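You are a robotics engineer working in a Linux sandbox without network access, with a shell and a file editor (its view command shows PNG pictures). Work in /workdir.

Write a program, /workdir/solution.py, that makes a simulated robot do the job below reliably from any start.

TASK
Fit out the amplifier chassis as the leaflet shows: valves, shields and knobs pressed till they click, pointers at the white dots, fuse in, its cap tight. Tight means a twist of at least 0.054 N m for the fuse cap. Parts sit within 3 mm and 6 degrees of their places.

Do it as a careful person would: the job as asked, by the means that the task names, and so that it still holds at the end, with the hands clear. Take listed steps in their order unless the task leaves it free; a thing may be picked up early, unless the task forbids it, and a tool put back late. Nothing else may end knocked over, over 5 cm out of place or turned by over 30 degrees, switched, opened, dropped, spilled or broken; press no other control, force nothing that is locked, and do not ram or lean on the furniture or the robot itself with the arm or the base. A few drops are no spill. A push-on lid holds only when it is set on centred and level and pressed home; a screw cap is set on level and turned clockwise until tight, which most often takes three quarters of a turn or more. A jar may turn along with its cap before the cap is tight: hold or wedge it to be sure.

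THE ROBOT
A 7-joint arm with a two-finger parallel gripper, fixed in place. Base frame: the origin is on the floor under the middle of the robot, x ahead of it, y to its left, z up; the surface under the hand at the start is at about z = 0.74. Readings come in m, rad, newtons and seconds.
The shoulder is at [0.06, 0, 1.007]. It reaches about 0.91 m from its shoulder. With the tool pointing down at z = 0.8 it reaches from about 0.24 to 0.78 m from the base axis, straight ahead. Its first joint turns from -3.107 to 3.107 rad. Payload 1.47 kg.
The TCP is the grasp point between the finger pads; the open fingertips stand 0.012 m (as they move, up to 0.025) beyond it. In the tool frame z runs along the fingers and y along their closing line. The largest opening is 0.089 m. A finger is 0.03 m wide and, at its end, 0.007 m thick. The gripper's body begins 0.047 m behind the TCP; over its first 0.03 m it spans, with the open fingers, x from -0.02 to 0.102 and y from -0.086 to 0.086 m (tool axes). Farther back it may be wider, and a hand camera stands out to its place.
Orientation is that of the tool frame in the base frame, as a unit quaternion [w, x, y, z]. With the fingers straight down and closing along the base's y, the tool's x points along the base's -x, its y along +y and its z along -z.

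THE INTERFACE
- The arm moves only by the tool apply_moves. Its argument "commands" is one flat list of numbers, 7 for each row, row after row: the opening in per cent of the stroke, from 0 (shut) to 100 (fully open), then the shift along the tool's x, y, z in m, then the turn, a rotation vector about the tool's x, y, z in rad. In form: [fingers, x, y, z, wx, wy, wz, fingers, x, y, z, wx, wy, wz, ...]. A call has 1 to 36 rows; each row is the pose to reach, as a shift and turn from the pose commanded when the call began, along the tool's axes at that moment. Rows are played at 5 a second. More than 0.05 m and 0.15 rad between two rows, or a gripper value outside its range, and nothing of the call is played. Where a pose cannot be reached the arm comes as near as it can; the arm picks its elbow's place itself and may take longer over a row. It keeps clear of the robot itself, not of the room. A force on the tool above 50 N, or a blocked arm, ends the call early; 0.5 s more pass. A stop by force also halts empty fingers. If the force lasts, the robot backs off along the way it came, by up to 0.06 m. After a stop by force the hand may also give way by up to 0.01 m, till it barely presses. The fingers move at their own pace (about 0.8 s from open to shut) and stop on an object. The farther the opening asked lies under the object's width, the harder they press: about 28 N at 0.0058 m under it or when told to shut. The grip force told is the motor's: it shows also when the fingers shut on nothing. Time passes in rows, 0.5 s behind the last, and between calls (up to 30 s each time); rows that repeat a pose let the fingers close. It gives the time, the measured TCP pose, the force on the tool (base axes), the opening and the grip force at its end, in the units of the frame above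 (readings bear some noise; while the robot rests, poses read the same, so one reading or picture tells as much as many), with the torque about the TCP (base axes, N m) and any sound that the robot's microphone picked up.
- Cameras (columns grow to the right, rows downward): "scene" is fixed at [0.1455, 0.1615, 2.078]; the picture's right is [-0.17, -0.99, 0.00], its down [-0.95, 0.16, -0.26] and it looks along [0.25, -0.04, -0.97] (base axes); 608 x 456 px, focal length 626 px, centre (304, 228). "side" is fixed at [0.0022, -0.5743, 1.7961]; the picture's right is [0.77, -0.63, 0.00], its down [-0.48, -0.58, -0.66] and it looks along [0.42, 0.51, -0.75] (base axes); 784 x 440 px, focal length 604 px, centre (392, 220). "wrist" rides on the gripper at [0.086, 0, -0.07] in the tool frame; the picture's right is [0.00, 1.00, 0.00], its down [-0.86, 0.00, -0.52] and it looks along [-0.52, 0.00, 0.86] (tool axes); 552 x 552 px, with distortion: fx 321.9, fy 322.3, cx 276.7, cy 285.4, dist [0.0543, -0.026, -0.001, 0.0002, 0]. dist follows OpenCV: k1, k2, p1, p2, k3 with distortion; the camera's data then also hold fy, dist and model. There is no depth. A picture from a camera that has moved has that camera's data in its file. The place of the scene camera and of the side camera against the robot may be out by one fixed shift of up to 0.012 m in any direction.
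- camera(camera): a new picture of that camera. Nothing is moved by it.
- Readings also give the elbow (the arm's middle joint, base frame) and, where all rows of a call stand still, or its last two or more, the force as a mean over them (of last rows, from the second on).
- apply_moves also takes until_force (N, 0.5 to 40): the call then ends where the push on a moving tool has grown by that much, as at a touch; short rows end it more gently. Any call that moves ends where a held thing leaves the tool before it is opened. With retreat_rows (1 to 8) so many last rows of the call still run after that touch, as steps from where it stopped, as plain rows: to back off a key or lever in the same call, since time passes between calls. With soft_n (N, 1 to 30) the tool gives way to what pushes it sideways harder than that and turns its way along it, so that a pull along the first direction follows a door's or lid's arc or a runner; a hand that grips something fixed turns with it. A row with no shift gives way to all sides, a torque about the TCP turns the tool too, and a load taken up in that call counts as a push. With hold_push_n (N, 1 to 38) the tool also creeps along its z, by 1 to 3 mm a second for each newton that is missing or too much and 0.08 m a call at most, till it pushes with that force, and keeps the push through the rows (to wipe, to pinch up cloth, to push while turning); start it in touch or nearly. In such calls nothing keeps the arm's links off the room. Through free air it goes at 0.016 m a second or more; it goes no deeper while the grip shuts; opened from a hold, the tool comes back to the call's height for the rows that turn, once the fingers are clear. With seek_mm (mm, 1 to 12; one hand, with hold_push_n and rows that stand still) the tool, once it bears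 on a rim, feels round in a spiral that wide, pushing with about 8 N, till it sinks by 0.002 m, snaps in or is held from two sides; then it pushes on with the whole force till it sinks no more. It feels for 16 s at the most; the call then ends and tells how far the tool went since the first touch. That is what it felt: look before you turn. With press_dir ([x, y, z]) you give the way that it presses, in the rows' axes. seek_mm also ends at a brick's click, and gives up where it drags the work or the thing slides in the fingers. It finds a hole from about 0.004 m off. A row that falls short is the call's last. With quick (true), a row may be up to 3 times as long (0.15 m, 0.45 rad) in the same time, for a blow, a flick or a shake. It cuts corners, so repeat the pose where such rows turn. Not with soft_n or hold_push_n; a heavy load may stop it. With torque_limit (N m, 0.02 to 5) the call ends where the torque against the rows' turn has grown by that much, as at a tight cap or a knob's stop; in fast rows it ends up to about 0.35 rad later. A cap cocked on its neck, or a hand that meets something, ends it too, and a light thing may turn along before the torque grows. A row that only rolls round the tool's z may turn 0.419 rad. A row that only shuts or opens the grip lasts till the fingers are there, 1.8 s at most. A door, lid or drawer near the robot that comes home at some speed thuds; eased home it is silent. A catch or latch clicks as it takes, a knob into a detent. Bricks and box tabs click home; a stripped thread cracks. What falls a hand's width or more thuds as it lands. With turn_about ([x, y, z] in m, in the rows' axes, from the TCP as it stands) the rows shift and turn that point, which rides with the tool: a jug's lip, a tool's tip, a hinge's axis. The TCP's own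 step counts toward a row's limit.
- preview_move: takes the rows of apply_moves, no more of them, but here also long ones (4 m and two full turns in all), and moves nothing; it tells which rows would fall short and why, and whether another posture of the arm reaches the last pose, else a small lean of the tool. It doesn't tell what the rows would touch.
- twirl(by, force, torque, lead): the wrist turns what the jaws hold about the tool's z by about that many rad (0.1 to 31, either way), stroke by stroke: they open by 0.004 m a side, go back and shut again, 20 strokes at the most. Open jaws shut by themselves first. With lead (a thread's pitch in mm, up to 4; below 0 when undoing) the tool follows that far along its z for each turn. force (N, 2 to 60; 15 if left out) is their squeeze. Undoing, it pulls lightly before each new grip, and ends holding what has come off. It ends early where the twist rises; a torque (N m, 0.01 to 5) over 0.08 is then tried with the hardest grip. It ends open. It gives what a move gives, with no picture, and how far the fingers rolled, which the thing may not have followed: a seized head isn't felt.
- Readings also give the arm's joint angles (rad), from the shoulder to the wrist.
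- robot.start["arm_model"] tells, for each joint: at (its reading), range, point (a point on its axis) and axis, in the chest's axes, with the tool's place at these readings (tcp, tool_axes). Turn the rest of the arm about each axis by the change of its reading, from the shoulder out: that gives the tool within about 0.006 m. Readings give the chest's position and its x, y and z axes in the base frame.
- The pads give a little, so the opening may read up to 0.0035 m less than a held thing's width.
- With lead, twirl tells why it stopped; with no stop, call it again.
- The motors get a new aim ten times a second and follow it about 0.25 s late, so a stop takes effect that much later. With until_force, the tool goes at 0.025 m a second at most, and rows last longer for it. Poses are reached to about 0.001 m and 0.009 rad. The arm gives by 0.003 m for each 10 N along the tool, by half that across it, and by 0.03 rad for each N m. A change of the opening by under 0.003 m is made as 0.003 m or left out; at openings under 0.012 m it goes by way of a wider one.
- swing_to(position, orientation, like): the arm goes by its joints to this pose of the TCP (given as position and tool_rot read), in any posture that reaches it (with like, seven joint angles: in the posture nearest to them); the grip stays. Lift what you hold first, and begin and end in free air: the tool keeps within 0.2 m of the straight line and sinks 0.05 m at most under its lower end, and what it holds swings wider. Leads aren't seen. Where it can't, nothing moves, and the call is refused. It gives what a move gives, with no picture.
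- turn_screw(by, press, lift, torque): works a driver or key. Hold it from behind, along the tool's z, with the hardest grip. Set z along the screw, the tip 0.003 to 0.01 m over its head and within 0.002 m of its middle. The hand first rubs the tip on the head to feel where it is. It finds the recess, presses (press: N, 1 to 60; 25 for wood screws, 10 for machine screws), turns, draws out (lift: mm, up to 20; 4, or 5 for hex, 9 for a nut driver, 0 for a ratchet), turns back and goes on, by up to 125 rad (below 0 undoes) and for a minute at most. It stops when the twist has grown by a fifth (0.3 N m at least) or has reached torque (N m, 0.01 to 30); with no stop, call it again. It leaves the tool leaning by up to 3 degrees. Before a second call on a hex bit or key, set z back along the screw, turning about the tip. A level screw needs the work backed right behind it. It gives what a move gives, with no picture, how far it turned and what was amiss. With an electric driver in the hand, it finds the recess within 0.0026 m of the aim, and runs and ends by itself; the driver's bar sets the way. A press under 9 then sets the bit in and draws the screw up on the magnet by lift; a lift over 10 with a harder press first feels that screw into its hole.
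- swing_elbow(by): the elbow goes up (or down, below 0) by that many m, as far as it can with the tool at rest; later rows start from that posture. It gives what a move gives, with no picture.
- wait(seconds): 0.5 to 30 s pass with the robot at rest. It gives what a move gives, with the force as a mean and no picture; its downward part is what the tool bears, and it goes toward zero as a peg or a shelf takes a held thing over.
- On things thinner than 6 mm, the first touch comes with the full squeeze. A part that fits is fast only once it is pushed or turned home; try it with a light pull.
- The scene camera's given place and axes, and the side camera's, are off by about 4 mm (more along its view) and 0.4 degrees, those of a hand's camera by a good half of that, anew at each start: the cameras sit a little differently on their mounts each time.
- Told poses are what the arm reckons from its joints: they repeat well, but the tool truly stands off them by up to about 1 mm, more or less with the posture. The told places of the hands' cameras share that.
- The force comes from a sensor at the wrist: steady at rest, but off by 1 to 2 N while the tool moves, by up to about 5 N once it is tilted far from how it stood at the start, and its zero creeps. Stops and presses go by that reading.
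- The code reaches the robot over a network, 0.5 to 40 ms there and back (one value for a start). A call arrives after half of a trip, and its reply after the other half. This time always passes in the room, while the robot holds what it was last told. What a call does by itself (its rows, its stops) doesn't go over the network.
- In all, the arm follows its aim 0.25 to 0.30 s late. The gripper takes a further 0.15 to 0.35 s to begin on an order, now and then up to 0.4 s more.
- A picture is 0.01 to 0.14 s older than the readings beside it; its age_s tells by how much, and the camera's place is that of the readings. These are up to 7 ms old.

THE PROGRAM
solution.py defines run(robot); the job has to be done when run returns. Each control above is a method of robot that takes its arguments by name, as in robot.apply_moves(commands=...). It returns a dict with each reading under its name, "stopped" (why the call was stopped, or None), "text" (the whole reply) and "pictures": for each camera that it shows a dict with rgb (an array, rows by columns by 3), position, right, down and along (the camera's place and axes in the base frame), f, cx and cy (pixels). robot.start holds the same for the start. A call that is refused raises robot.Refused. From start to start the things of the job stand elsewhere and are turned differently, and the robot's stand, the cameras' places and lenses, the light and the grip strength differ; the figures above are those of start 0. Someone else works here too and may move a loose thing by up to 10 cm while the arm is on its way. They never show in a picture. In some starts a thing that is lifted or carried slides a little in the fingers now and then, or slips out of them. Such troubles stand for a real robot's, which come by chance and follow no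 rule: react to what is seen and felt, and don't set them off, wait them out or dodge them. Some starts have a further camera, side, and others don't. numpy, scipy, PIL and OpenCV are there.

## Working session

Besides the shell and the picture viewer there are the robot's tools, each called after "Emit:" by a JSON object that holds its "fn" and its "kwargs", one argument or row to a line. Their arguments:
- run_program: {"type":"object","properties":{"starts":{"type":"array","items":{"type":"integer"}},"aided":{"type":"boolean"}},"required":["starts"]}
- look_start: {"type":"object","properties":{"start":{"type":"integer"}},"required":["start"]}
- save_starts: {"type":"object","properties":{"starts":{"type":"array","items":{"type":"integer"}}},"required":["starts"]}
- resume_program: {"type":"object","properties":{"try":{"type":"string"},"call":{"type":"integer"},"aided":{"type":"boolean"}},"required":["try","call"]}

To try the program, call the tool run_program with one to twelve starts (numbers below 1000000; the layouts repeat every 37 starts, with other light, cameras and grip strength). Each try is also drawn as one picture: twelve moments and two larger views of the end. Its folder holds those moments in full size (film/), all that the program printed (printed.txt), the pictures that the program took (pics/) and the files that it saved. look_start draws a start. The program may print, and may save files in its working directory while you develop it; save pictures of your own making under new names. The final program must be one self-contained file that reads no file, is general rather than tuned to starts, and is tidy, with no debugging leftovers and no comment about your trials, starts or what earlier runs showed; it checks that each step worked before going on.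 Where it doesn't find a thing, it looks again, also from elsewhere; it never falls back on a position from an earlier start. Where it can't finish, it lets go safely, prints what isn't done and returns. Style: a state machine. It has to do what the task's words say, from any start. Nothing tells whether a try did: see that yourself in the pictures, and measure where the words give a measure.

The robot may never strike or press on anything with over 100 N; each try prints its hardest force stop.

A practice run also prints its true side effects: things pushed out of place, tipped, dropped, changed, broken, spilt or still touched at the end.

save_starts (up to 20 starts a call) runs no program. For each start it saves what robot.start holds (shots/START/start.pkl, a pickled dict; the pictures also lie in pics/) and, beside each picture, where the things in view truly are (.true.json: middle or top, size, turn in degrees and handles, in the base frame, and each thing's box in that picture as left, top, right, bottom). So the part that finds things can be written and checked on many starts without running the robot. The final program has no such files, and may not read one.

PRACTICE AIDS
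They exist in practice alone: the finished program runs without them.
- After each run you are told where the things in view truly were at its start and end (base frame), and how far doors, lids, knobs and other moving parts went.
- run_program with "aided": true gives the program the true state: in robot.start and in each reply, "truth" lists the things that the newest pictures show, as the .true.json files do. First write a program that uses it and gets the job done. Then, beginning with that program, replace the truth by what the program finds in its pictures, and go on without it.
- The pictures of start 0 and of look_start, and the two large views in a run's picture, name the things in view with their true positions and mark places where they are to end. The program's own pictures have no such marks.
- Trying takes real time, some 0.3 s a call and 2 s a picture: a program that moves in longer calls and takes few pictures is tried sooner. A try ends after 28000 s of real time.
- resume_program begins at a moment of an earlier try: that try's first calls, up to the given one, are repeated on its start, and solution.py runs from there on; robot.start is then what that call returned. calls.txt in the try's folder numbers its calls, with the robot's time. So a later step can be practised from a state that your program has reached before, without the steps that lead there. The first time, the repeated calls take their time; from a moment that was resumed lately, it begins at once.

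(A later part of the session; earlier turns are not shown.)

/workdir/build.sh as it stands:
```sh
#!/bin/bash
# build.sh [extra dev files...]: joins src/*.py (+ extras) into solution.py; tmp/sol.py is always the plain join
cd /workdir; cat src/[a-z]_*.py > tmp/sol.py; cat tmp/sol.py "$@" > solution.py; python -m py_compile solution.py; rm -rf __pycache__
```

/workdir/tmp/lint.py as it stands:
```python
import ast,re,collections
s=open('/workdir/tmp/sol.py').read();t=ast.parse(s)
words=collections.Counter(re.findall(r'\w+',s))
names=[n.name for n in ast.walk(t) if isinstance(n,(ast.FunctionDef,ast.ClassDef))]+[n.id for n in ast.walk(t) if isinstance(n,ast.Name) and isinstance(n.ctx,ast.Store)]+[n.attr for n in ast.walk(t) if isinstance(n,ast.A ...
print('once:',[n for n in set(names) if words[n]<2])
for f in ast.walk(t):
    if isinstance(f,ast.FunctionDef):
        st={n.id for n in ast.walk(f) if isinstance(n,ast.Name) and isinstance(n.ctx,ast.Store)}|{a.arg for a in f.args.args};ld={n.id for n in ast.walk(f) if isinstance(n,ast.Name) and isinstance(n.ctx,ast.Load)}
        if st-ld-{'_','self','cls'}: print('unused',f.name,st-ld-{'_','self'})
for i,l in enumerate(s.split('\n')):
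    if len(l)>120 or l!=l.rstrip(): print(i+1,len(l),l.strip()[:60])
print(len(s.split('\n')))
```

Emit:
{"fn": "run_program", "kwargs": {
  "starts": [221,222,223,224,225,226,227],
  "aided": true
}}

```text
start 221: the program ran to its end; ended at 1225 s after 641 calls; force stops 1, the hardest at 50 N; side effects: none; picture: runs/025_start221/film.png
truly, at the start (base frame, m): amplifier chassis middle [0.466, 0.383, 0.796], turned 55.0 degrees; amplifier fuse middle [0.613, 0.205, 0.761], turned -45.0 degrees; small valve middle [0.37, 0.665, 0.751], turned 135.0 degrees; small valve middle [0.264, 0.613, 0.784], turned -47.0 degrees; small valve middle [0.265, 0.517, 0.784], turned -47.0 degrees; valve shield middle [0.593, 0.355, 0.754], turned 82.0 degrees; valve shield middle [0.753, 0.245, 0.787], turned -45.0 degrees; black output valve middle [0.311, 0.657, 0.795], turned -47.0 degrees; black output valve middle [0.217, 0.568, 0.795], turned -47.0 degrees; brown rectifier valve middle [0.312, 0.562, 0.792], turned -47.0 degrees; red knob middle [0.707, 0.199, 0.766], turned 5.0 degrees; cream knob middle [0.65, 0.286, 0.766], turned 19.0 degrees; fuse cap middle [0.669, 0.093, 0.751], turned -45.0 degrees; valve block middle [0.288, 0.587, 0.751], turned -47.0 degrees
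truly, at the end (base frame, m): amplifier chassis middle [0.466, 0.383, 0.796], turned 55.0 degrees; amplifier fuse middle [0.59, 0.451, 0.801], turned -35.0 degrees; small valve middle [0.471, 0.38, 0.825], turned -114.0 degrees; small valve middle [0.436, 0.33, 0.825], turned 55.0 degrees; small valve middle [0.402, 0.28, 0.825], turned 65.0 degrees; valve shield middle [0.436, 0.33, 0.827], turned 65.0 degrees; valve shield middle [0.402, 0.279, 0.827], turned -2.0 degrees; black output valve middle [0.539, 0.486, 0.842], turned 45.0 degrees; black output valve middle [0.503, 0.434, 0.842], turned 96.0 degrees; brown rectifier valve middle [0.416, 0.417, 0.839], turned 106.0 degrees; red knob middle [0.449, 0.247, 0.807], turned 53.0 degrees; cream knob middle [0.484, 0.297, 0.807], turned 55.0 degrees; fuse cap middle [0.59, 0.451, 0.81], turned 22.0 degrees; fittings block middle [0.682, 0.224, 0.748], turned -45.0 degrees; amplifier leaflet middle [0.668, 0.633, 0.873], turned -53.0 degrees; valve block middle [0.288, 0.587, 0.751], turned -47.0 degrees
steps left 0 t 1225.1

start 222: the program ran to its end; ended at 971 s after 541 calls; force stops 2, the hardest at 50 N; side effects: none; picture: runs/025_start222/film.png
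truly, at the start (base frame, m): amplifier chassis middle [0.448, 0.118, 0.796], turned -95.0 degrees; amplifier fuse middle [0.446, -0.149, 0.761], turned -86.0 degrees; small valve middle [0.571, 0.35, 0.784], turned -88.0 degrees; small valve middle [0.503, 0.418, 0.784], turned -88.0 degrees; small valve middle [0.441, 0.345, 0.784], turned -88.0 degrees; valve shield middle [0.573, -0.141, 0.787], turned -86.0 degrees; valve shield middle [0.577, -0.21, 0.787], turned -86.0 degrees; black output valve middle [0.568, 0.42, 0.795], turned -88.0 degrees; black output valve middle [0.439, 0.416, 0.795], turned -88.0 degrees; brown rectifier valve middle [0.506, 0.348, 0.792], turned -88.0 degrees; red knob middle [0.512, -0.215, 0.766], turned -36.0 degrees; cream knob middle [0.507, -0.097, 0.75], turned -177.0 degrees; fuse cap middle [0.451, -0.219, 0.767], turned -86.0 degrees; valve block middle [0.505, 0.383, 0.751], turned -88.0 degrees
truly, at the end (base frame, m): amplifier chassis middle [0.448, 0.118, 0.796], turned -95.0 degrees; amplifier fuse middle [0.373, -0.002, 0.801], turned 145.0 degrees; small valve middle [0.442, 0.119, 0.825], turned -118.0 degrees; small valve middle [0.447, 0.179, 0.825], turned -145.0 degrees; small valve middle [0.453, 0.24, 0.825], turned -125.0 degrees; valve shield middle [0.453, 0.24, 0.827], turned 49.0 degrees; valve shield middle [0.447, 0.179, 0.827], turned 154.0 degrees; black output valve middle [0.435, -0.007, 0.842], turned -95.0 degrees; black output valve middle [0.44, 0.056, 0.842], turned -95.0 degrees; brown rectifier valve middle [0.508, 0.113, 0.839], turned -95.0 degrees; red knob middle [0.395, 0.245, 0.807], turned -92.0 degrees; cream knob middle [0.39, 0.184, 0.807], turned -95.0 degrees; fuse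 cap middle [0.373, -0.002, 0.81], turned 52.0 degrees; fittings block middle [0.51, -0.18, 0.748], turned -86.0 degrees; valve block middle [0.505, 0.383, 0.751], turned -88.0 degrees; amplifier leaflet middle [0.794, 0.183, 0.873], turned -94.0 degrees
steps left 0 t 970.8

start 223: the program ran to its end; ended at 1274 s after 668 calls; force stops 0; side effects: none; picture: runs/025_start223/film.png
truly, at the start (base frame, m): amplifier chassis middle [0.353, 0.417, 0.796], turned -46.0 degrees; small valve middle [0.267, 0.596, 0.75], turned -61.0 degrees; small valve middle [0.112, 0.616, 0.784], turned -41.0 degrees; small valve middle [0.189, 0.525, 0.751], turned 49.0 degrees; valve shield middle [0.549, 0.287, 0.787], turned -41.0 degrees; valve shield middle [0.601, 0.241, 0.787], turned -41.0 degrees; black output valve middle [0.154, 0.665, 0.795], turned -41.0 degrees; black output valve middle [0.07, 0.566, 0.795], turned -41.0 degrees; brown rectifier valve middle [0.165, 0.57, 0.792], turned -41.0 degrees; red knob middle [0.558, 0.192, 0.766], turned 9.0 degrees; cream knob middle [0.483, 0.286, 0.751], turned 38.0 degrees; fuse cap middle [0.497, 0.093, 0.751], turned 70.0 degrees; valve block middle [0.139, 0.593, 0.751], turned -41.0 degrees
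truly, at the end (base frame, m): amplifier chassis middle [0.353, 0.417, 0.796], turned -46.0 degrees; small valve middle [0.349, 0.412, 0.825], turned -29.0 degrees; small valve middle [0.264, 0.501, 0.825], turned -87.0 degrees; small valve middle [0.306, 0.457, 0.825], turned -50.0 degrees; valve shield middle [0.264, 0.5, 0.827], turned 132.0 degrees; valve shield middle [0.306, 0.456, 0.827], turned 153.0 degrees; black output valve middle [0.439, 0.324, 0.842], turned -46.0 degrees; black output valve middle [0.395, 0.37, 0.842], turned -46.0 degrees; brown rectifier valve middle [0.396, 0.458, 0.839], turned -46.0 degrees; red knob middle [0.222, 0.46, 0.807], turned -46.0 degrees; cream knob middle [0.264, 0.416, 0.807], turned -46.0 degrees; fuse cap middle [0.394, 0.281, 0.81], turned 96.0 degrees; fittings block middle [0.532, 0.216, 0.748], turned -41.0 degrees; amplifier leaflet middle [0.623, 0.576, 0.873], turned -54.0 degrees; valve block middle [0.139, 0.593, 0.751], turned -41.0 degrees
steps left 0 t 1274.2

start 224: the program ran to its end; ended at 1666 s after 870 calls; force stops 0; side effects: none; picture: runs/025_start224/film.png
truly, at the start (base frame, m): amplifier chassis middle [0.431, 0.113, 0.796], turned 169.0 degrees; amplifier fuse middle [0.403, -0.09, 0.761], turned -90.0 degrees; small valve middle [0.543, 0.359, 0.784], turned -93.0 degrees; small valve middle [0.482, 0.433, 0.784], turned -93.0 degrees; small valve middle [0.413, 0.367, 0.784], turned -93.0 degrees; valve shield middle [0.596, -0.081, 0.754], turned -38.0 degrees; valve shield middle [0.59, -0.14, 0.763], turned 0.0 degrees; black output valve middle [0.547, 0.429, 0.795], turned -93.0 degrees; black output valve middle [0.369, 0.494, 0.755],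 turned 106.0 degrees; brown rectifier valve middle [0.478, 0.363, 0.792], turned -93.0 degrees; red knob middle [0.465, -0.16, 0.766], turned -40.0 degrees; cream knob middle [0.472, -0.059, 0.766], turned 23.0 degrees; fuse cap middle [0.288, -0.148, 0.751], turned 138.0 degrees; valve block middle [0.48, 0.398, 0.751], turned -93.0 degrees
truly, at the end (base frame, m): amplifier chassis middle [0.431, 0.113, 0.796], turned 169.0 degrees; amplifier fuse middle [0.319, 0.199, 0.801], turned -131.0 degrees; small valve middle [0.431, 0.118, 0.826], turned 139.0 degrees; small valve middle [0.492, 0.107, 0.825], turned 126.0 degrees; small valve middle [0.552, 0.096, 0.825], turned 146.0 degrees; valve shield middle [0.552, 0.096, 0.827], turned 25.0 degrees; valve shield middle [0.492, 0.107, 0.827], turned 95.0 degrees; black output valve middle [0.369, 0.126, 0.842], turned 166.0 degrees; black output valve middle [0.307, 0.139, 0.843], turned 84.0 degrees; brown rectifier valve middle [0.419, 0.054, 0.839], turned 169.0 degrees; red knob middle [0.562, 0.153, 0.807], turned 169.0 degrees; cream knob middle [0.502, 0.164, 0.807], turned 172.0 degrees; fuse cap middle [0.318, 0.199, 0.81], turned -24.0 degrees; valve block middle [0.48, 0.398, 0.751], turned -93.0 degrees; fittings block middle [0.465, -0.125, 0.748], turned -90.0 degrees; amplifier leaflet middle [0.732, 0.255, 0.873], turned -88.0 degrees
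steps left 0 t 1665.6

start 225: the program ran to its end; ended at 1054 s after 576 calls; force stops 0; side effects: none; picture: runs/025_start225/film.png
truly, at the start (base frame, m): amplifier chassis middle [0.419, 0.371, 0.796], turned -43.0 degrees; amplifier fuse middle [0.583, 0.165, 0.761], turned -48.0 degrees; small valve middle [0.343, 0.61, 0.784], turned -45.0 degrees; small valve middle [0.248, 0.615, 0.784], turned -45.0 degrees; small valve middle [0.251, 0.519, 0.784], turned -45.0 degrees; valve shield middle [0.601, 0.265, 0.754], turned 131.0 degrees; valve shield middle [0.724, 0.198, 0.787], turned -48.0 degrees; black output valve middle [0.294, 0.66, 0.795], turned -45.0 degrees; black output valve middle [0.201, 0.569, 0.795], turned -45.0 degrees; brown rectifier valve middle [0.297, 0.565, 0.792], turned -45.0 degrees; red knob middle [0.676, 0.155, 0.766], turned 2.0 degrees; cream knob middle [0.629, 0.207, 0.766], turned -118.0 degrees; fuse cap middle [0.594, 0.071, 0.751], turned -78.0 degrees; valve block middle [0.272, 0.59, 0.751], turned -45.0 degrees; amplifier leaflet middle [0.641, 0.606, 0.873], turned -34.0 degrees
truly, at the end (base frame, m): amplifier chassis middle [0.419, 0.371, 0.796], turned -43.0 degrees; amplifier fuse middle [0.467, 0.238, 0.801], turned -164.0 degrees; small valve middle [0.415, 0.367, 0.825], turned -73.0 degrees; small valve middle [0.371, 0.409, 0.825], turned -93.0 degrees; small valve middle [0.327, 0.451, 0.825], turned -73.0 degrees; valve shield middle [0.371, 0.409, 0.827], turned 97.0 degrees; valve shield middle [0.326, 0.451, 0.827], turned 88.0 degrees; black output valve middle [0.509, 0.283, 0.842], turned 17.0 degrees; black output valve middle [0.463, 0.326, 0.842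], turned -43.0 degrees; brown rectifier valve middle [0.46, 0.415, 0.839], turned -43.0 degrees; red knob middle [0.287, 0.408, 0.807], turned -45.0 degrees; cream knob middle [0.331, 0.367, 0.807], turned -44.0 degrees; fuse cap middle [0.467, 0.238, 0.81], turned -30.0 degrees; fittings block middle [0.652, 0.181, 0.748], turned -48.0 degrees; valve block middle [0.272, 0.59, 0.751], turned -45.0 degrees; amplifier leaflet middle [0.641, 0.606, 0.873], turned -34.0 degrees
steps left 0 t 1053.8

start 226: the program ran to its end; ended at 1119 s after 603 calls; force stops 1, the hardest at 50 N; side effects: none; picture: runs/025_start226/film.png
truly, at the start (base frame, m): amplifier chassis middle [0.434, 0.445, 0.796], turned 151.0 degrees; amplifier fuse middle [0.54, 0.206, 0.761], turned -47.0 degrees; small valve middle [0.261, 0.627, 0.784], turned -44.0 degrees; small valve middle [0.165, 0.629, 0.784], turned -44.0 degrees; small valve middle [0.171, 0.534, 0.784], turned -44.0 degrees; valve shield middle [0.596, 0.356, 0.754], turned 129.0 degrees; valve shield middle [0.681, 0.242, 0.787], turned -47.0 degrees; black output valve middle [0.211, 0.676, 0.795], turned -44.0 degrees; black output valve middle [0.066, 0.554, 0.755], turned -143.0 degrees; brown rectifier valve middle [0.216, 0.581, 0.792], turned -44.0 degrees; red knob middle [0.633, 0.198, 0.766], turned 3.0 degrees; cream knob middle [0.585, 0.249, 0.766], turned -117.0 degrees; fuse cap middle [0.588, 0.155, 0.767], turned -47.0 degrees
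truly, at the end (base frame, m): amplifier chassis middle [0.434, 0.445, 0.796], turned 151.0 degrees; amplifier fuse middle [0.355, 0.562, 0.801], turned -149.0 degrees; small valve middle [0.437, 0.451, 0.825], turned 121.0 degrees; small valve middle [0.49, 0.421, 0.825], turned 102.0 degrees; small valve middle [0.543, 0.391, 0.825], turned 121.0 degrees; valve shield middle [0.49, 0.421, 0.827], turned 114.0 degrees; valve shield middle [0.544, 0.391, 0.827], turned 103.0 degrees; black output valve middle [0.38, 0.477, 0.842], turned 110.0 degrees; black output valve middle [0.325, 0.508, 0.842], turned 146.0 degrees; brown rectifier valve middle [0.405, 0.393, 0.839], turned 151.0 degrees; red knob middle [0.572, 0.442, 0.807], turned 150.0 degrees; cream knob middle [0.518, 0.472, 0.807], turned 151.0 degrees; fuse cap middle [0.355, 0.563, 0.81], turned 155.0 degrees; amplifier leaflet middle [0.61, 0.637, 0.873], turned -47.0 degrees; fittings block middle [0.609, 0.223, 0.748], turned -47.0 degrees; valve block middle [0.191, 0.605, 0.751], turned -44.0 degrees
steps left 0 t 1118.5

start 227: the program ran to its end; ended at 1245 s after 658 calls; force stops 1, the hardest at 50 N; side effects: none; picture: runs/025_start227/film.png
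truly, at the start (base frame, m): amplifier chassis middle [0.313, 0.403, 0.796], turned 65.0 degrees; amplifier fuse middle [0.454, 0.195, 0.761], turned -53.0 degrees; small valve middle [0.206, 0.629, 0.784], turned -36.0 degrees; small valve middle [0.111, 0.618, 0.784], turned -36.0 degrees; small valve middle [0.129, 0.524, 0.784], turned -36.0 degrees; valve shield middle [0.516, 0.313, 0.754], turned 121.0 degrees; valve shield middle [0.648, 0.243, 0.754], turned 36.0 degrees; black output valve middle [0.15, 0.67, 0.795], turned -36.0 degrees; black output valve middle [0.033, 0.516, 0.755], turned -146.0 degrees; brown rectifier valve middle [0.168, 0.576, 0.792], turned -36.0 degrees; red knob middle [0.546, 0.176, 0.766], turned -3.0 degrees; cream knob middle [0.504, 0.232, 0.766], turned -123.0 degrees; fuse cap middle [0.449, 0.12, 0.751], turned -6.0 degrees; fittings block middle [0.525, 0.204, 0.748], turned -53.0 degrees; amplifier leaflet middle [0.575, 0.6, 0.873], turned -53.0 degrees
truly, at the end (base frame, m): amplifier chassis middle [0.313, 0.402, 0.796], turned 65.0 degrees; small valve middle [0.319, 0.4, 0.825], turned 85.0 degrees; small valve middle [0.293, 0.345, 0.825], turned 55.0 degrees; small valve middle [0.267, 0.289, 0.825], turned 75.0 degrees; valve shield middle [0.267, 0.289, 0.827], turned -115.0 degrees; valve shield middle [0.293, 0.345, 0.827], turned 155.0 degrees; black output valve middle [0.341, 0.458, 0.842], turned 115.0 degrees; black output valve middle [0.368, 0.515, 0.842], turned -91.0 degrees; brown rectifier valve middle [0.259, 0.428, 0.839], turned 115.0 degrees; red knob middle [0.32, 0.265, 0.807], turned 66.0 degrees; cream knob middle [0.346, 0.32, 0.807], turned 66.0 degrees; fuse cap middle [0.425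, 0.49, 0.81], turned 81.0 degrees; fittings block middle [0.525, 0.204, 0.748], turned -53.0 degrees; valve block middle [0.139, 0.597, 0.751], turned -36.0 degrees; amplifier leaflet middle [0.575, 0.6, 0.873], turned -53.0 degrees
steps left 0 t 1245.4
```

```bash
cd /workdir && grep -c leant runs/025_start*/moves.txt; grep -h PRINT runs/025_start*/log.txt | grep -v Done | head -30; ./build.sh; python tmp/lint.py; wc -l solution.py; grep -n "hook\|open(\|imwrite\|truth" solution.py | head
```

```text
runs/025_start221/moves.txt:0
runs/025_start222/moves.txt:0
runs/025_start223/moves.txt:0
runs/025_start224/moves.txt:0
runs/025_start225/moves.txt:0
runs/025_start226/moves.txt:0
runs/025_start227/moves.txt:0
[1067 c621 p98] PRINT The fuse cap is not where it was; looking for it.
[1114 c642 p105] PRINT The fuse cap is not where it was; looking for it.
once: ['__post_init__', 'align', 'press', 'recover', 'choose', 'set_down', 'screw', 'withdraw']
2005
2004 solution.py
```

Emit:
{"fn": "run_program", "kwargs": {
  "starts": [228,229,230,231,232,233,234]
}}

```text
start 228: the program ran to its end; ended at 1133 s after 597 calls; force stops 0; side effects: none; picture: runs/026_start228/film.png
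truly, at the start (base frame, m): amplifier chassis middle [0.39, 0.473, 0.796], turned 30.0 degrees; amplifier fuse middle [0.543, 0.26, 0.761], turned -46.0 degrees; small valve middle [0.275, 0.681, 0.784], turned -44.0 degrees; small valve middle [0.18, 0.683, 0.784], turned -44.0 degrees; small valve middle [0.184, 0.588, 0.784], turned -44.0 degrees; valve shield middle [0.634, 0.349, 0.787], turned -46.0 degrees; valve shield middle [0.683, 0.299, 0.787], turned -46.0 degrees; black output valve middle [0.225, 0.73, 0.795], turned -44.0 degrees; black output valve middle [0.084, 0.6, 0.755], turned -151.0 degrees; brown rectifier valve middle [0.23, 0.634, 0.792], turned -44.0 degrees; red knob middle [0.636, 0.253, 0.766], turned 4.0 degrees; cream knob middle [0.554, 0.347, 0.75], turned 130.0 degrees; fuse cap middle [0.583, 0.142, 0.751], turned 112.0 degrees
truly, at the end (base frame, m): amplifier chassis middle [0.39, 0.473, 0.796], turned 30.0 degrees; amplifier fuse middle [0.531, 0.48, 0.801], turned 100.0 degrees; small valve middle [0.393, 0.468, 0.825], turned -160.0 degrees; small valve middle [0.34, 0.437, 0.826], turned 60.0 degrees; small valve middle [0.287, 0.406, 0.825], turned 80.0 degrees; valve shield middle [0.287, 0.406, 0.827], turned 154.0 degrees; valve shield middle [0.34, 0.437, 0.827], turned 168.0 degrees; black output valve middle [0.445, 0.503, 0.842], turned -151.0 degrees; black output valve middle [0.5, 0.534, 0.842], turned -81.0 degrees; brown rectifier valve middle [0.36, 0.525, 0.839], turned 109.0 degrees; red knob middle [0.317, 0.356, 0.807], turned 27.0 degrees; cream knob middle [0.369, 0.387, 0.807], turned 29.0 degrees; fuse cap middle [0.531, 0.48, 0.81], turned -7.0 degrees; fittings block middle [0.612, 0.278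, 0.748], turned -46.0 degrees
Done: the small valve at V1.
Done: the small valve at V2.
Done: the small valve at V3.
Done: the shield at V1.
Done: the shield at V2.
Done: the brown valve at V6.
Done: the black valve at V4.
Done: the black valve at V5.
Done: the red knob at VOLUME.
pick: the cream knob is not where it was seen
The cream knob is not where it was; looking for it.
Done: the cream knob at TONE.
Done: the fuse at FUSE.
Done: the fuse cap at FUSE.

start 229: the program ran to its end; ended at 1199 s after 626 calls; force stops 0; side effects: none; picture: runs/026_start229/film.png
truly, at the start (base frame, m): amplifier chassis middle [0.409, 0.318, 0.796], turned -124.0 degrees; amplifier fuse middle [0.527, 0.119, 0.761], turned -47.0 degrees; small valve middle [0.289, 0.503, 0.751], turned -140.0 degrees; small valve middle [0.169, 0.555, 0.784], turned -46.0 degrees; small valve middle [0.17, 0.459, 0.784], turned -46.0 degrees; valve shield middle [0.62, 0.206, 0.787], turned -47.0 degrees; valve shield middle [0.668, 0.155, 0.787], turned -47.0 degrees; black output valve middle [0.216, 0.6, 0.795], turned -46.0 degrees; black output valve middle [0.081, 0.477, 0.756], turned 55.0 degrees; brown rectifier valve middle [0.217, 0.504, 0.792], turned -46.0 degrees; red knob middle [0.62, 0.11, 0.766], turned 3.0 degrees; cream knob middle [0.573, 0.161, 0.766], turned -117.0 degrees; fuse cap middle [0.521, 0.051, 0.751], turned 50.0 degrees; fittings block middle [0.596, 0.136, 0.748], turned -47.0 degrees
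truly, at the end (base frame, m): amplifier chassis middle [0.409, 0.318, 0.796], turned -124.0 degrees; small valve middle [0.404, 0.321, 0.825], turned 102.0 degrees; small valve middle [0.438, 0.372, 0.825], turned -164.0 degrees; small valve middle [0.472, 0.423, 0.825], turned -140.0 degrees; valve shield middle [0.472, 0.423, 0.827], turned -173.0 degrees; valve shield middle [0.438, 0.372, 0.827], turned -171.0 degrees; black output valve middle [0.373, 0.266, 0.842], turned -124.0 degrees; black output valve middle [0.338, 0.214, 0.842], turned -79.0 degrees; brown rectifier valve middle [0.46, 0.284, 0.839], turned -131.0 degrees; red knob middle [0.424, 0.455, 0.807], turned -123.0 degrees; cream knob middle [0.39, 0.404, 0.807], turned -123.0 degrees; fuse cap middle [0.286, 0.248, 0.81], turned 150.0 degrees; valve block middle [0.193, 0.53, 0.751], turned -46.0 degrees; fittings block middle [0.596, 0.136, 0.748], turned -47.0 degrees; amplifier leaflet middle [0.66, 0.52, 0.873], turned -40.0 degrees
Done: the small valve at V1.
Done: the small valve at V2.
Done: the small valve at V3.
Done: the shield at V1.
Done: the shield at V2.
Done: the brown valve at V6.
Done: the black valve at V4.
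Done: the black valve at V5.
Done: the red knob at VOLUME.
Done: the cream knob at TONE.
Done: the fuse at FUSE.
Done: the fuse cap at FUSE.

start 230: the program ran to its end; ended at 1247 s after 660 calls; force stops 0; side effects: none; picture: runs/026_start230/film.png
truly, at the start (base frame, m): amplifier chassis middle [0.426, 0.438, 0.796], turned -43.0 degrees; amplifier fuse middle [0.566, 0.21, 0.761], turned -42.0 degrees; small valve middle [0.337, 0.69, 0.75], turned 44.0 degrees; small valve middle [0.192, 0.678, 0.784], turned -46.0 degrees; small valve middle [0.193, 0.583, 0.784], turned -46.0 degrees; valve shield middle [0.613, 0.314, 0.77], turned 138.0 degrees; valve shield middle [0.703, 0.258, 0.787], turned -42.0 degrees; black output valve middle [0.239, 0.723, 0.795], turned -46.0 degrees; black output valve middle [0.111, 0.573, 0.756], turned -135.0 degrees; brown rectifier valve middle [0.241, 0.628, 0.792], turned -46.0 degrees; red knob middle [0.659, 0.21, 0.766], turned 8.0 degrees; cream knob middle [0.607, 0.256, 0.766], turned -112.0 degrees; fuse cap middle [0.618, 0.163, 0.767], turned -42.0 degrees
truly, at the end (base frame, m): amplifier chassis middle [0.426, 0.438, 0.796], turned -43.0 degrees; small valve middle [0.422, 0.433, 0.825], turned -44.0 degrees; small valve middle [0.377, 0.475, 0.825], turned -74.0 degrees; small valve middle [0.333, 0.517, 0.825], turned -73.0 degrees; valve shield middle [0.377, 0.475, 0.827], turned -84.0 degrees; valve shield middle [0.333, 0.517, 0.827], turned 65.0 degrees; black output valve middle [0.47, 0.393, 0.842], turned 47.0 degrees; black output valve middle [0.516, 0.35, 0.842], turned -33.0 degrees; brown rectifier valve middle [0.467, 0.481, 0.839], turned -43.0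 degrees; red knob middle [0.293, 0.474, 0.807], turned -42.0 degrees; cream knob middle [0.338, 0.433, 0.807], turned -43.0 degrees; fuse cap middle [0.474, 0.305, 0.81], turned 97.0 degrees; fittings block middle [0.633, 0.233, 0.748], turned -42.0 degrees
Done: the small valve at V1.
Done: the small valve at V2.
The small valve is not where it was; looking for it.
pick: the small valve is not where it was seen
The small valve is not where it was; looking for it.
Done: the small valve at V3.
Done: the shield at V1.
Done: the shield at V2.
Done: the brown valve at V6.
Done: the black valve at V4.
Done: the black valve at V5.
Done: the red knob at VOLUME.
Done: the cream knob at TONE.
Done: the fuse at FUSE.
Done: the fuse cap at FUSE.

start 231: the program ran to its end; ended at 1260 s after 668 calls; force stops 0; side effects: none; picture: runs/026_start231/film.png
truly, at the start (base frame, m): amplifier chassis middle [0.469, 0.399, 0.796], turned -136.0 degrees; small valve middle [0.281, 0.67, 0.784], turned -43.0 degrees; small valve middle [0.185, 0.67, 0.784], turned -43.0 degrees; small valve middle [0.192, 0.575, 0.784], turned -43.0 degrees; valve shield middle [0.618, 0.362, 0.754], turned 131.0 degrees; valve shield middle [0.704, 0.256, 0.787], turned -43.0 degrees; black output valve middle [0.229, 0.718, 0.795], turned -43.0 degrees; black output valve middle [0.095, 0.584, 0.756], turned -132.0 degrees; brown rectifier valve middle [0.236, 0.622, 0.792], turned -43.0 degrees; red knob middle [0.659, 0.209, 0.766], turned 7.0 degrees; cream knob middle [0.608, 0.257, 0.766], turned -113.0 degrees; fuse cap middle [0.579, 0.089, 0.751], turned -74.0 degrees; valve block middle [0.211, 0.646, 0.751], turned -43.0 degrees
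truly, at the end (base frame, m): amplifier chassis middle [0.469, 0.399, 0.796], turned -136.0 degrees; small valve middle [0.465, 0.404, 0.825], turned -106.0 degrees; small valve middle [0.509, 0.446, 0.825], turned 174.0 degrees; small valve middle [0.552, 0.489, 0.825], turned -56.0 degrees; valve shield middle [0.508, 0.446, 0.827], turned 92.0 degrees; valve shield middle [0.552, 0.489, 0.827], turned -139.0 degrees; black output valve middle [0.422, 0.356, 0.842], turned -35.0 degrees; black output valve middle [0.377, 0.313, 0.842], turned 93.0 degrees; brown rectifier valve middle [0.511, 0.356, 0.839], turned -136.0 degrees; red knob middle [0.512, 0.53, 0.807], turned -134.0 degrees; cream knob middle [0.468, 0.488, 0.807], turned -136.0 degrees; fuse cap middle [0.334, 0.357, 0.81], turned 126.0 degrees; valve block middle [0.21, 0.646, 0.751], turned -43.0 degrees; fittings block middle [0.634, 0.233, 0.748], turned -43.0 degrees
Done: the small valve at V1.
Done: the small valve at V2.
Done: the small valve at V3.
Done: the shield at V1.
Done: the shield at V2.
Done: the brown valve at V6.
Done: the black valve at V4.
Done: the black valve at V5.
align: the pointer of the red knob was not seen
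Done: the red knob at VOLUME.
Done: the cream knob at TONE.
Done: the fuse at FUSE.
Done: the fuse cap at FUSE.

start 232: the program ran to its end; ended at 1003 s after 554 calls; force stops 0; side effects: none; picture: runs/026_start232/film.png
truly, at the start (base frame, m): amplifier chassis middle [0.431, 0.477, 0.796], turned -40.0 degrees; amplifier fuse middle [0.539, 0.257, 0.761], turned -49.0 degrees; small valve middle [0.263, 0.693, 0.784], turned -40.0 degrees; small valve middle [0.168, 0.688, 0.784], turned -40.0 degrees; small valve middle [0.212, 0.535, 0.75], turned -35.0 degrees; valve shield middle [0.634, 0.341, 0.787], turned -49.0 degrees; valve shield middle [0.68, 0.288, 0.787], turned -49.0 degrees; black output valve middle [0.209, 0.738, 0.795], turned -40.0 degrees; black output valve middle [0.126, 0.638, 0.795], turned -40.0 degrees; brown rectifier valve middle [0.221, 0.643, 0.792], turned -40.0 degrees; red knob middle [0.631, 0.245, 0.766], turned 1.0 degrees; cream knob middle [0.585, 0.298, 0.766], turned -119.0 degrees; fuse cap middle [0.509, 0.211, 0.751], turned 125.0 degrees
truly, at the end (base frame, m): amplifier chassis middle [0.431, 0.477, 0.796], turned -40.0 degrees; small valve middle [0.381, 0.512, 0.826], turned 40.0 degrees; small valve middle [0.334, 0.551, 0.825], turned -89.0 degrees; small valve middle [0.427, 0.472, 0.825], turned -165.0 degrees; valve shield middle [0.334, 0.55, 0.827], turned 72.0 degrees; valve shield middle [0.38, 0.511, 0.827], turned 92.0 degrees; black output valve middle [0.526, 0.395, 0.842], turned 50.0 degrees; black output valve middle [0.478, 0.435, 0.842], turned -40.0 degrees; brown rectifier valve middle [0.47, 0.523, 0.839], turned -40.0 degrees; red knob middle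 [0.296, 0.506, 0.807], turned -39.0 degrees; cream knob middle [0.343, 0.467, 0.807], turned -41.0 degrees; fuse cap middle [0.487, 0.347, 0.81], turned 157.0 degrees; fittings block middle [0.609, 0.272, 0.748], turned -49.0 degrees
Done: the small valve at V1.
Done: the small valve at V2.
Done: the small valve at V3.
Done: the shield at V1.
Done: the shield at V2.
Done: the brown valve at V6.
Done: the black valve at V4.
Done: the black valve at V5.
Done: the red knob at VOLUME.
Done: the cream knob at TONE.
Done: the fuse at FUSE.
Done: the fuse cap at FUSE.

start 233: the program ran to its end; ended at 1068 s after 570 calls; force stops 1, the hardest at 50 N; side effects: none; picture: runs/026_start233/film.png
truly, at the start (base frame, m): amplifier chassis middle [0.485, 0.0, 0.796], turned -90.0 degrees; amplifier fuse middle [0.41, -0.263, 0.761], turned -82.0 degrees; small valve middle [0.576, 0.194, 0.751], turned -15.0 degrees; small valve middle [0.492, 0.316, 0.784], turned -90.0 degrees; small valve middle [0.428, 0.246, 0.784], turned -90.0 degrees; valve shield middle [0.523, -0.215, 0.77], turned 98.0 degrees; valve shield middle [0.545, -0.315, 0.787], turned -82.0 degrees; black output valve middle [0.557, 0.316, 0.795], turned -90.0 degrees; black output valve middle [0.427, 0.316, 0.795], turned -90.0 degrees; brown rectifier valve middle [0.493, 0.246, 0.792], turned -90.0 degrees; red knob middle [0.481, -0.324, 0.766], turned -32.0 degrees; cream knob middle [0.471, -0.255, 0.766], turned -152.0 degrees; fuse cap middle [0.42, -0.333, 0.767], turned -82.0 degrees; valve block middle [0.493, 0.281, 0.751], turned -90.0 degrees
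truly, at the end (base frame, m): amplifier chassis middle [0.485, 0.0, 0.796], turned -90.0 degrees; amplifier fuse middle [0.421, -0.126, 0.801], turned -77.0 degrees; small valve middle [0.479, 0.0, 0.825], turned -121.0 degrees; small valve middle [0.479, 0.061, 0.825], turned -140.0 degrees; small valve middle [0.479, 0.122, 0.825], turned -121.0 degrees; valve shield middle [0.479, 0.061, 0.827], turned -159.0 degrees; valve shield middle [0.479, 0.122, 0.827], turned 108.0 degrees; black output valve middle [0.483, -0.126, 0.842], turned -90.0 degrees; black output valve middle [0.483, -0.063, 0.842], turned -90.0 degrees; brown rectifier valve middle [0.545, 0.0, 0.839], turned -90.0 degrees; red knob middle [0.421, 0.122, 0.807], turned -92.0 degrees; cream knob middle [0.421, 0.061, 0.807], turned -91.0 degrees; fuse cap middle [0.421, -0.126, 0.81], turned 102.0 degrees; fittings block middle [0.476, -0.289, 0.748], turned -82.0 degrees; amplifier leaflet middle [0.75, -0.083, 0.873], turned -91.0 degrees
Done: the small valve at V1.
Done: the small valve at V2.
Done: the small valve at V3.
Done: the shield at V1.
Done: the shield at V2.
Done: the brown valve at V6.
Done: the black valve at V4.
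Done: the black valve at V5.
Done: the red knob at VOLUME.
Done: the cream knob at TONE.
Done: the fuse at FUSE.
Done: the fuse cap at FUSE.

start 234: the program ran to its end; ended at 1146 s after 610 calls; force stops 0; side effects: none; picture: runs/026_start234/film.png
truly, at the start (base frame, m): amplifier chassis middle [0.377, 0.322, 0.796], turned -154.0 degrees; amplifier fuse middle [0.504, 0.139, 0.761], turned -42.0 degrees; small valve middle [0.25, 0.636, 0.751], turned 136.0 degrees; small valve middle [0.145, 0.583, 0.784], turned -45.0 degrees; small valve middle [0.21, 0.465, 0.75], turned -38.0 degrees; valve shield middle [0.588, 0.234, 0.787], turned -42.0 degrees; valve shield middle [0.716, 0.227, 0.754], turned 54.0 degrees; black output valve middle [0.191, 0.629, 0.795], turned -45.0 degrees; black output valve middle [0.053, 0.478, 0.755], turned -126.0 degrees; brown rectifier valve middle [0.194, 0.534, 0.792], turned -45.0 degrees; red knob middle [0.597, 0.139, 0.766], turned 8.0 degrees; cream knob middle [0.545, 0.185, 0.766], turned -112.0 degrees; fuse cap middle [0.556, 0.093, 0.767], turned -42.0 degrees; valve block middle [0.17, 0.559, 0.751], turned -45.0 degrees
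truly, at the end (base frame, m): amplifier chassis middle [0.377, 0.322, 0.796], turned -154.0 degrees; amplifier fuse middle [0.236, 0.325, 0.801], turned -94.0 degrees; small valve middle [0.375, 0.327, 0.825], turned 80.0 degrees; small valve middle [0.485, 0.38, 0.825], turned 157.0 degrees; small valve middle [0.43, 0.353, 0.825], turned 61.0 degrees; valve shield middle [0.485, 0.38, 0.827], turned 145.0 degrees; valve shield middle [0.43, 0.353, 0.827], turned 82.0 degrees; black output valve middle [0.32, 0.296, 0.842], turned -154.0 degrees; black output valve middle [0.263, 0.269, 0.842], turned -179.0 degrees; brown rectifier valve middle [0.403, 0.267, 0.839], turned -155.0 degrees; red knob middle [0.459, 0.432, 0.807], turned -155.0 degrees; cream knob middle [0.405, 0.406, 0.807], turned -154.0 degrees; fuse cap middle [0.236, 0.325, 0.81], turned 177.0 degrees; valve block middle [0.17, 0.559, 0.751], turned -45.0 degrees
Done: the small valve at V1.
Done: the small valve at V2.
Done: the small valve at V3.
Done: the shield at V1.
Done: the shield at V2.
Done: the brown valve at V6.
Done: the black valve at V4.
Done: the black valve at V5.
Done: the red knob at VOLUME.
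Done: the cream knob at TONE.
Done: the fuse at FUSE.
Done: the fuse cap at FUSE.
```

```bash
cd /workdir && md5sum solution.py && cp solution.py dev/sol_026.py && cat build.sh && ls runs/026_start231
```

```text
98d6e4522481b78fdb6b38710ce134fe  solution.py
#!/bin/bash
# build.sh [extra dev files...]: joins src/*.py (+ extras) into solution.py; tmp/sol.py is always the plain join
cd /workdir; cat src/[a-z]_*.py > tmp/sol.py; cat tmp/sol.py "$@" > solution.py; python -m py_compile solution.py; rm -rf __pycache__
calls.txt
film
film.png
pics
printed.txt
solution.py
```

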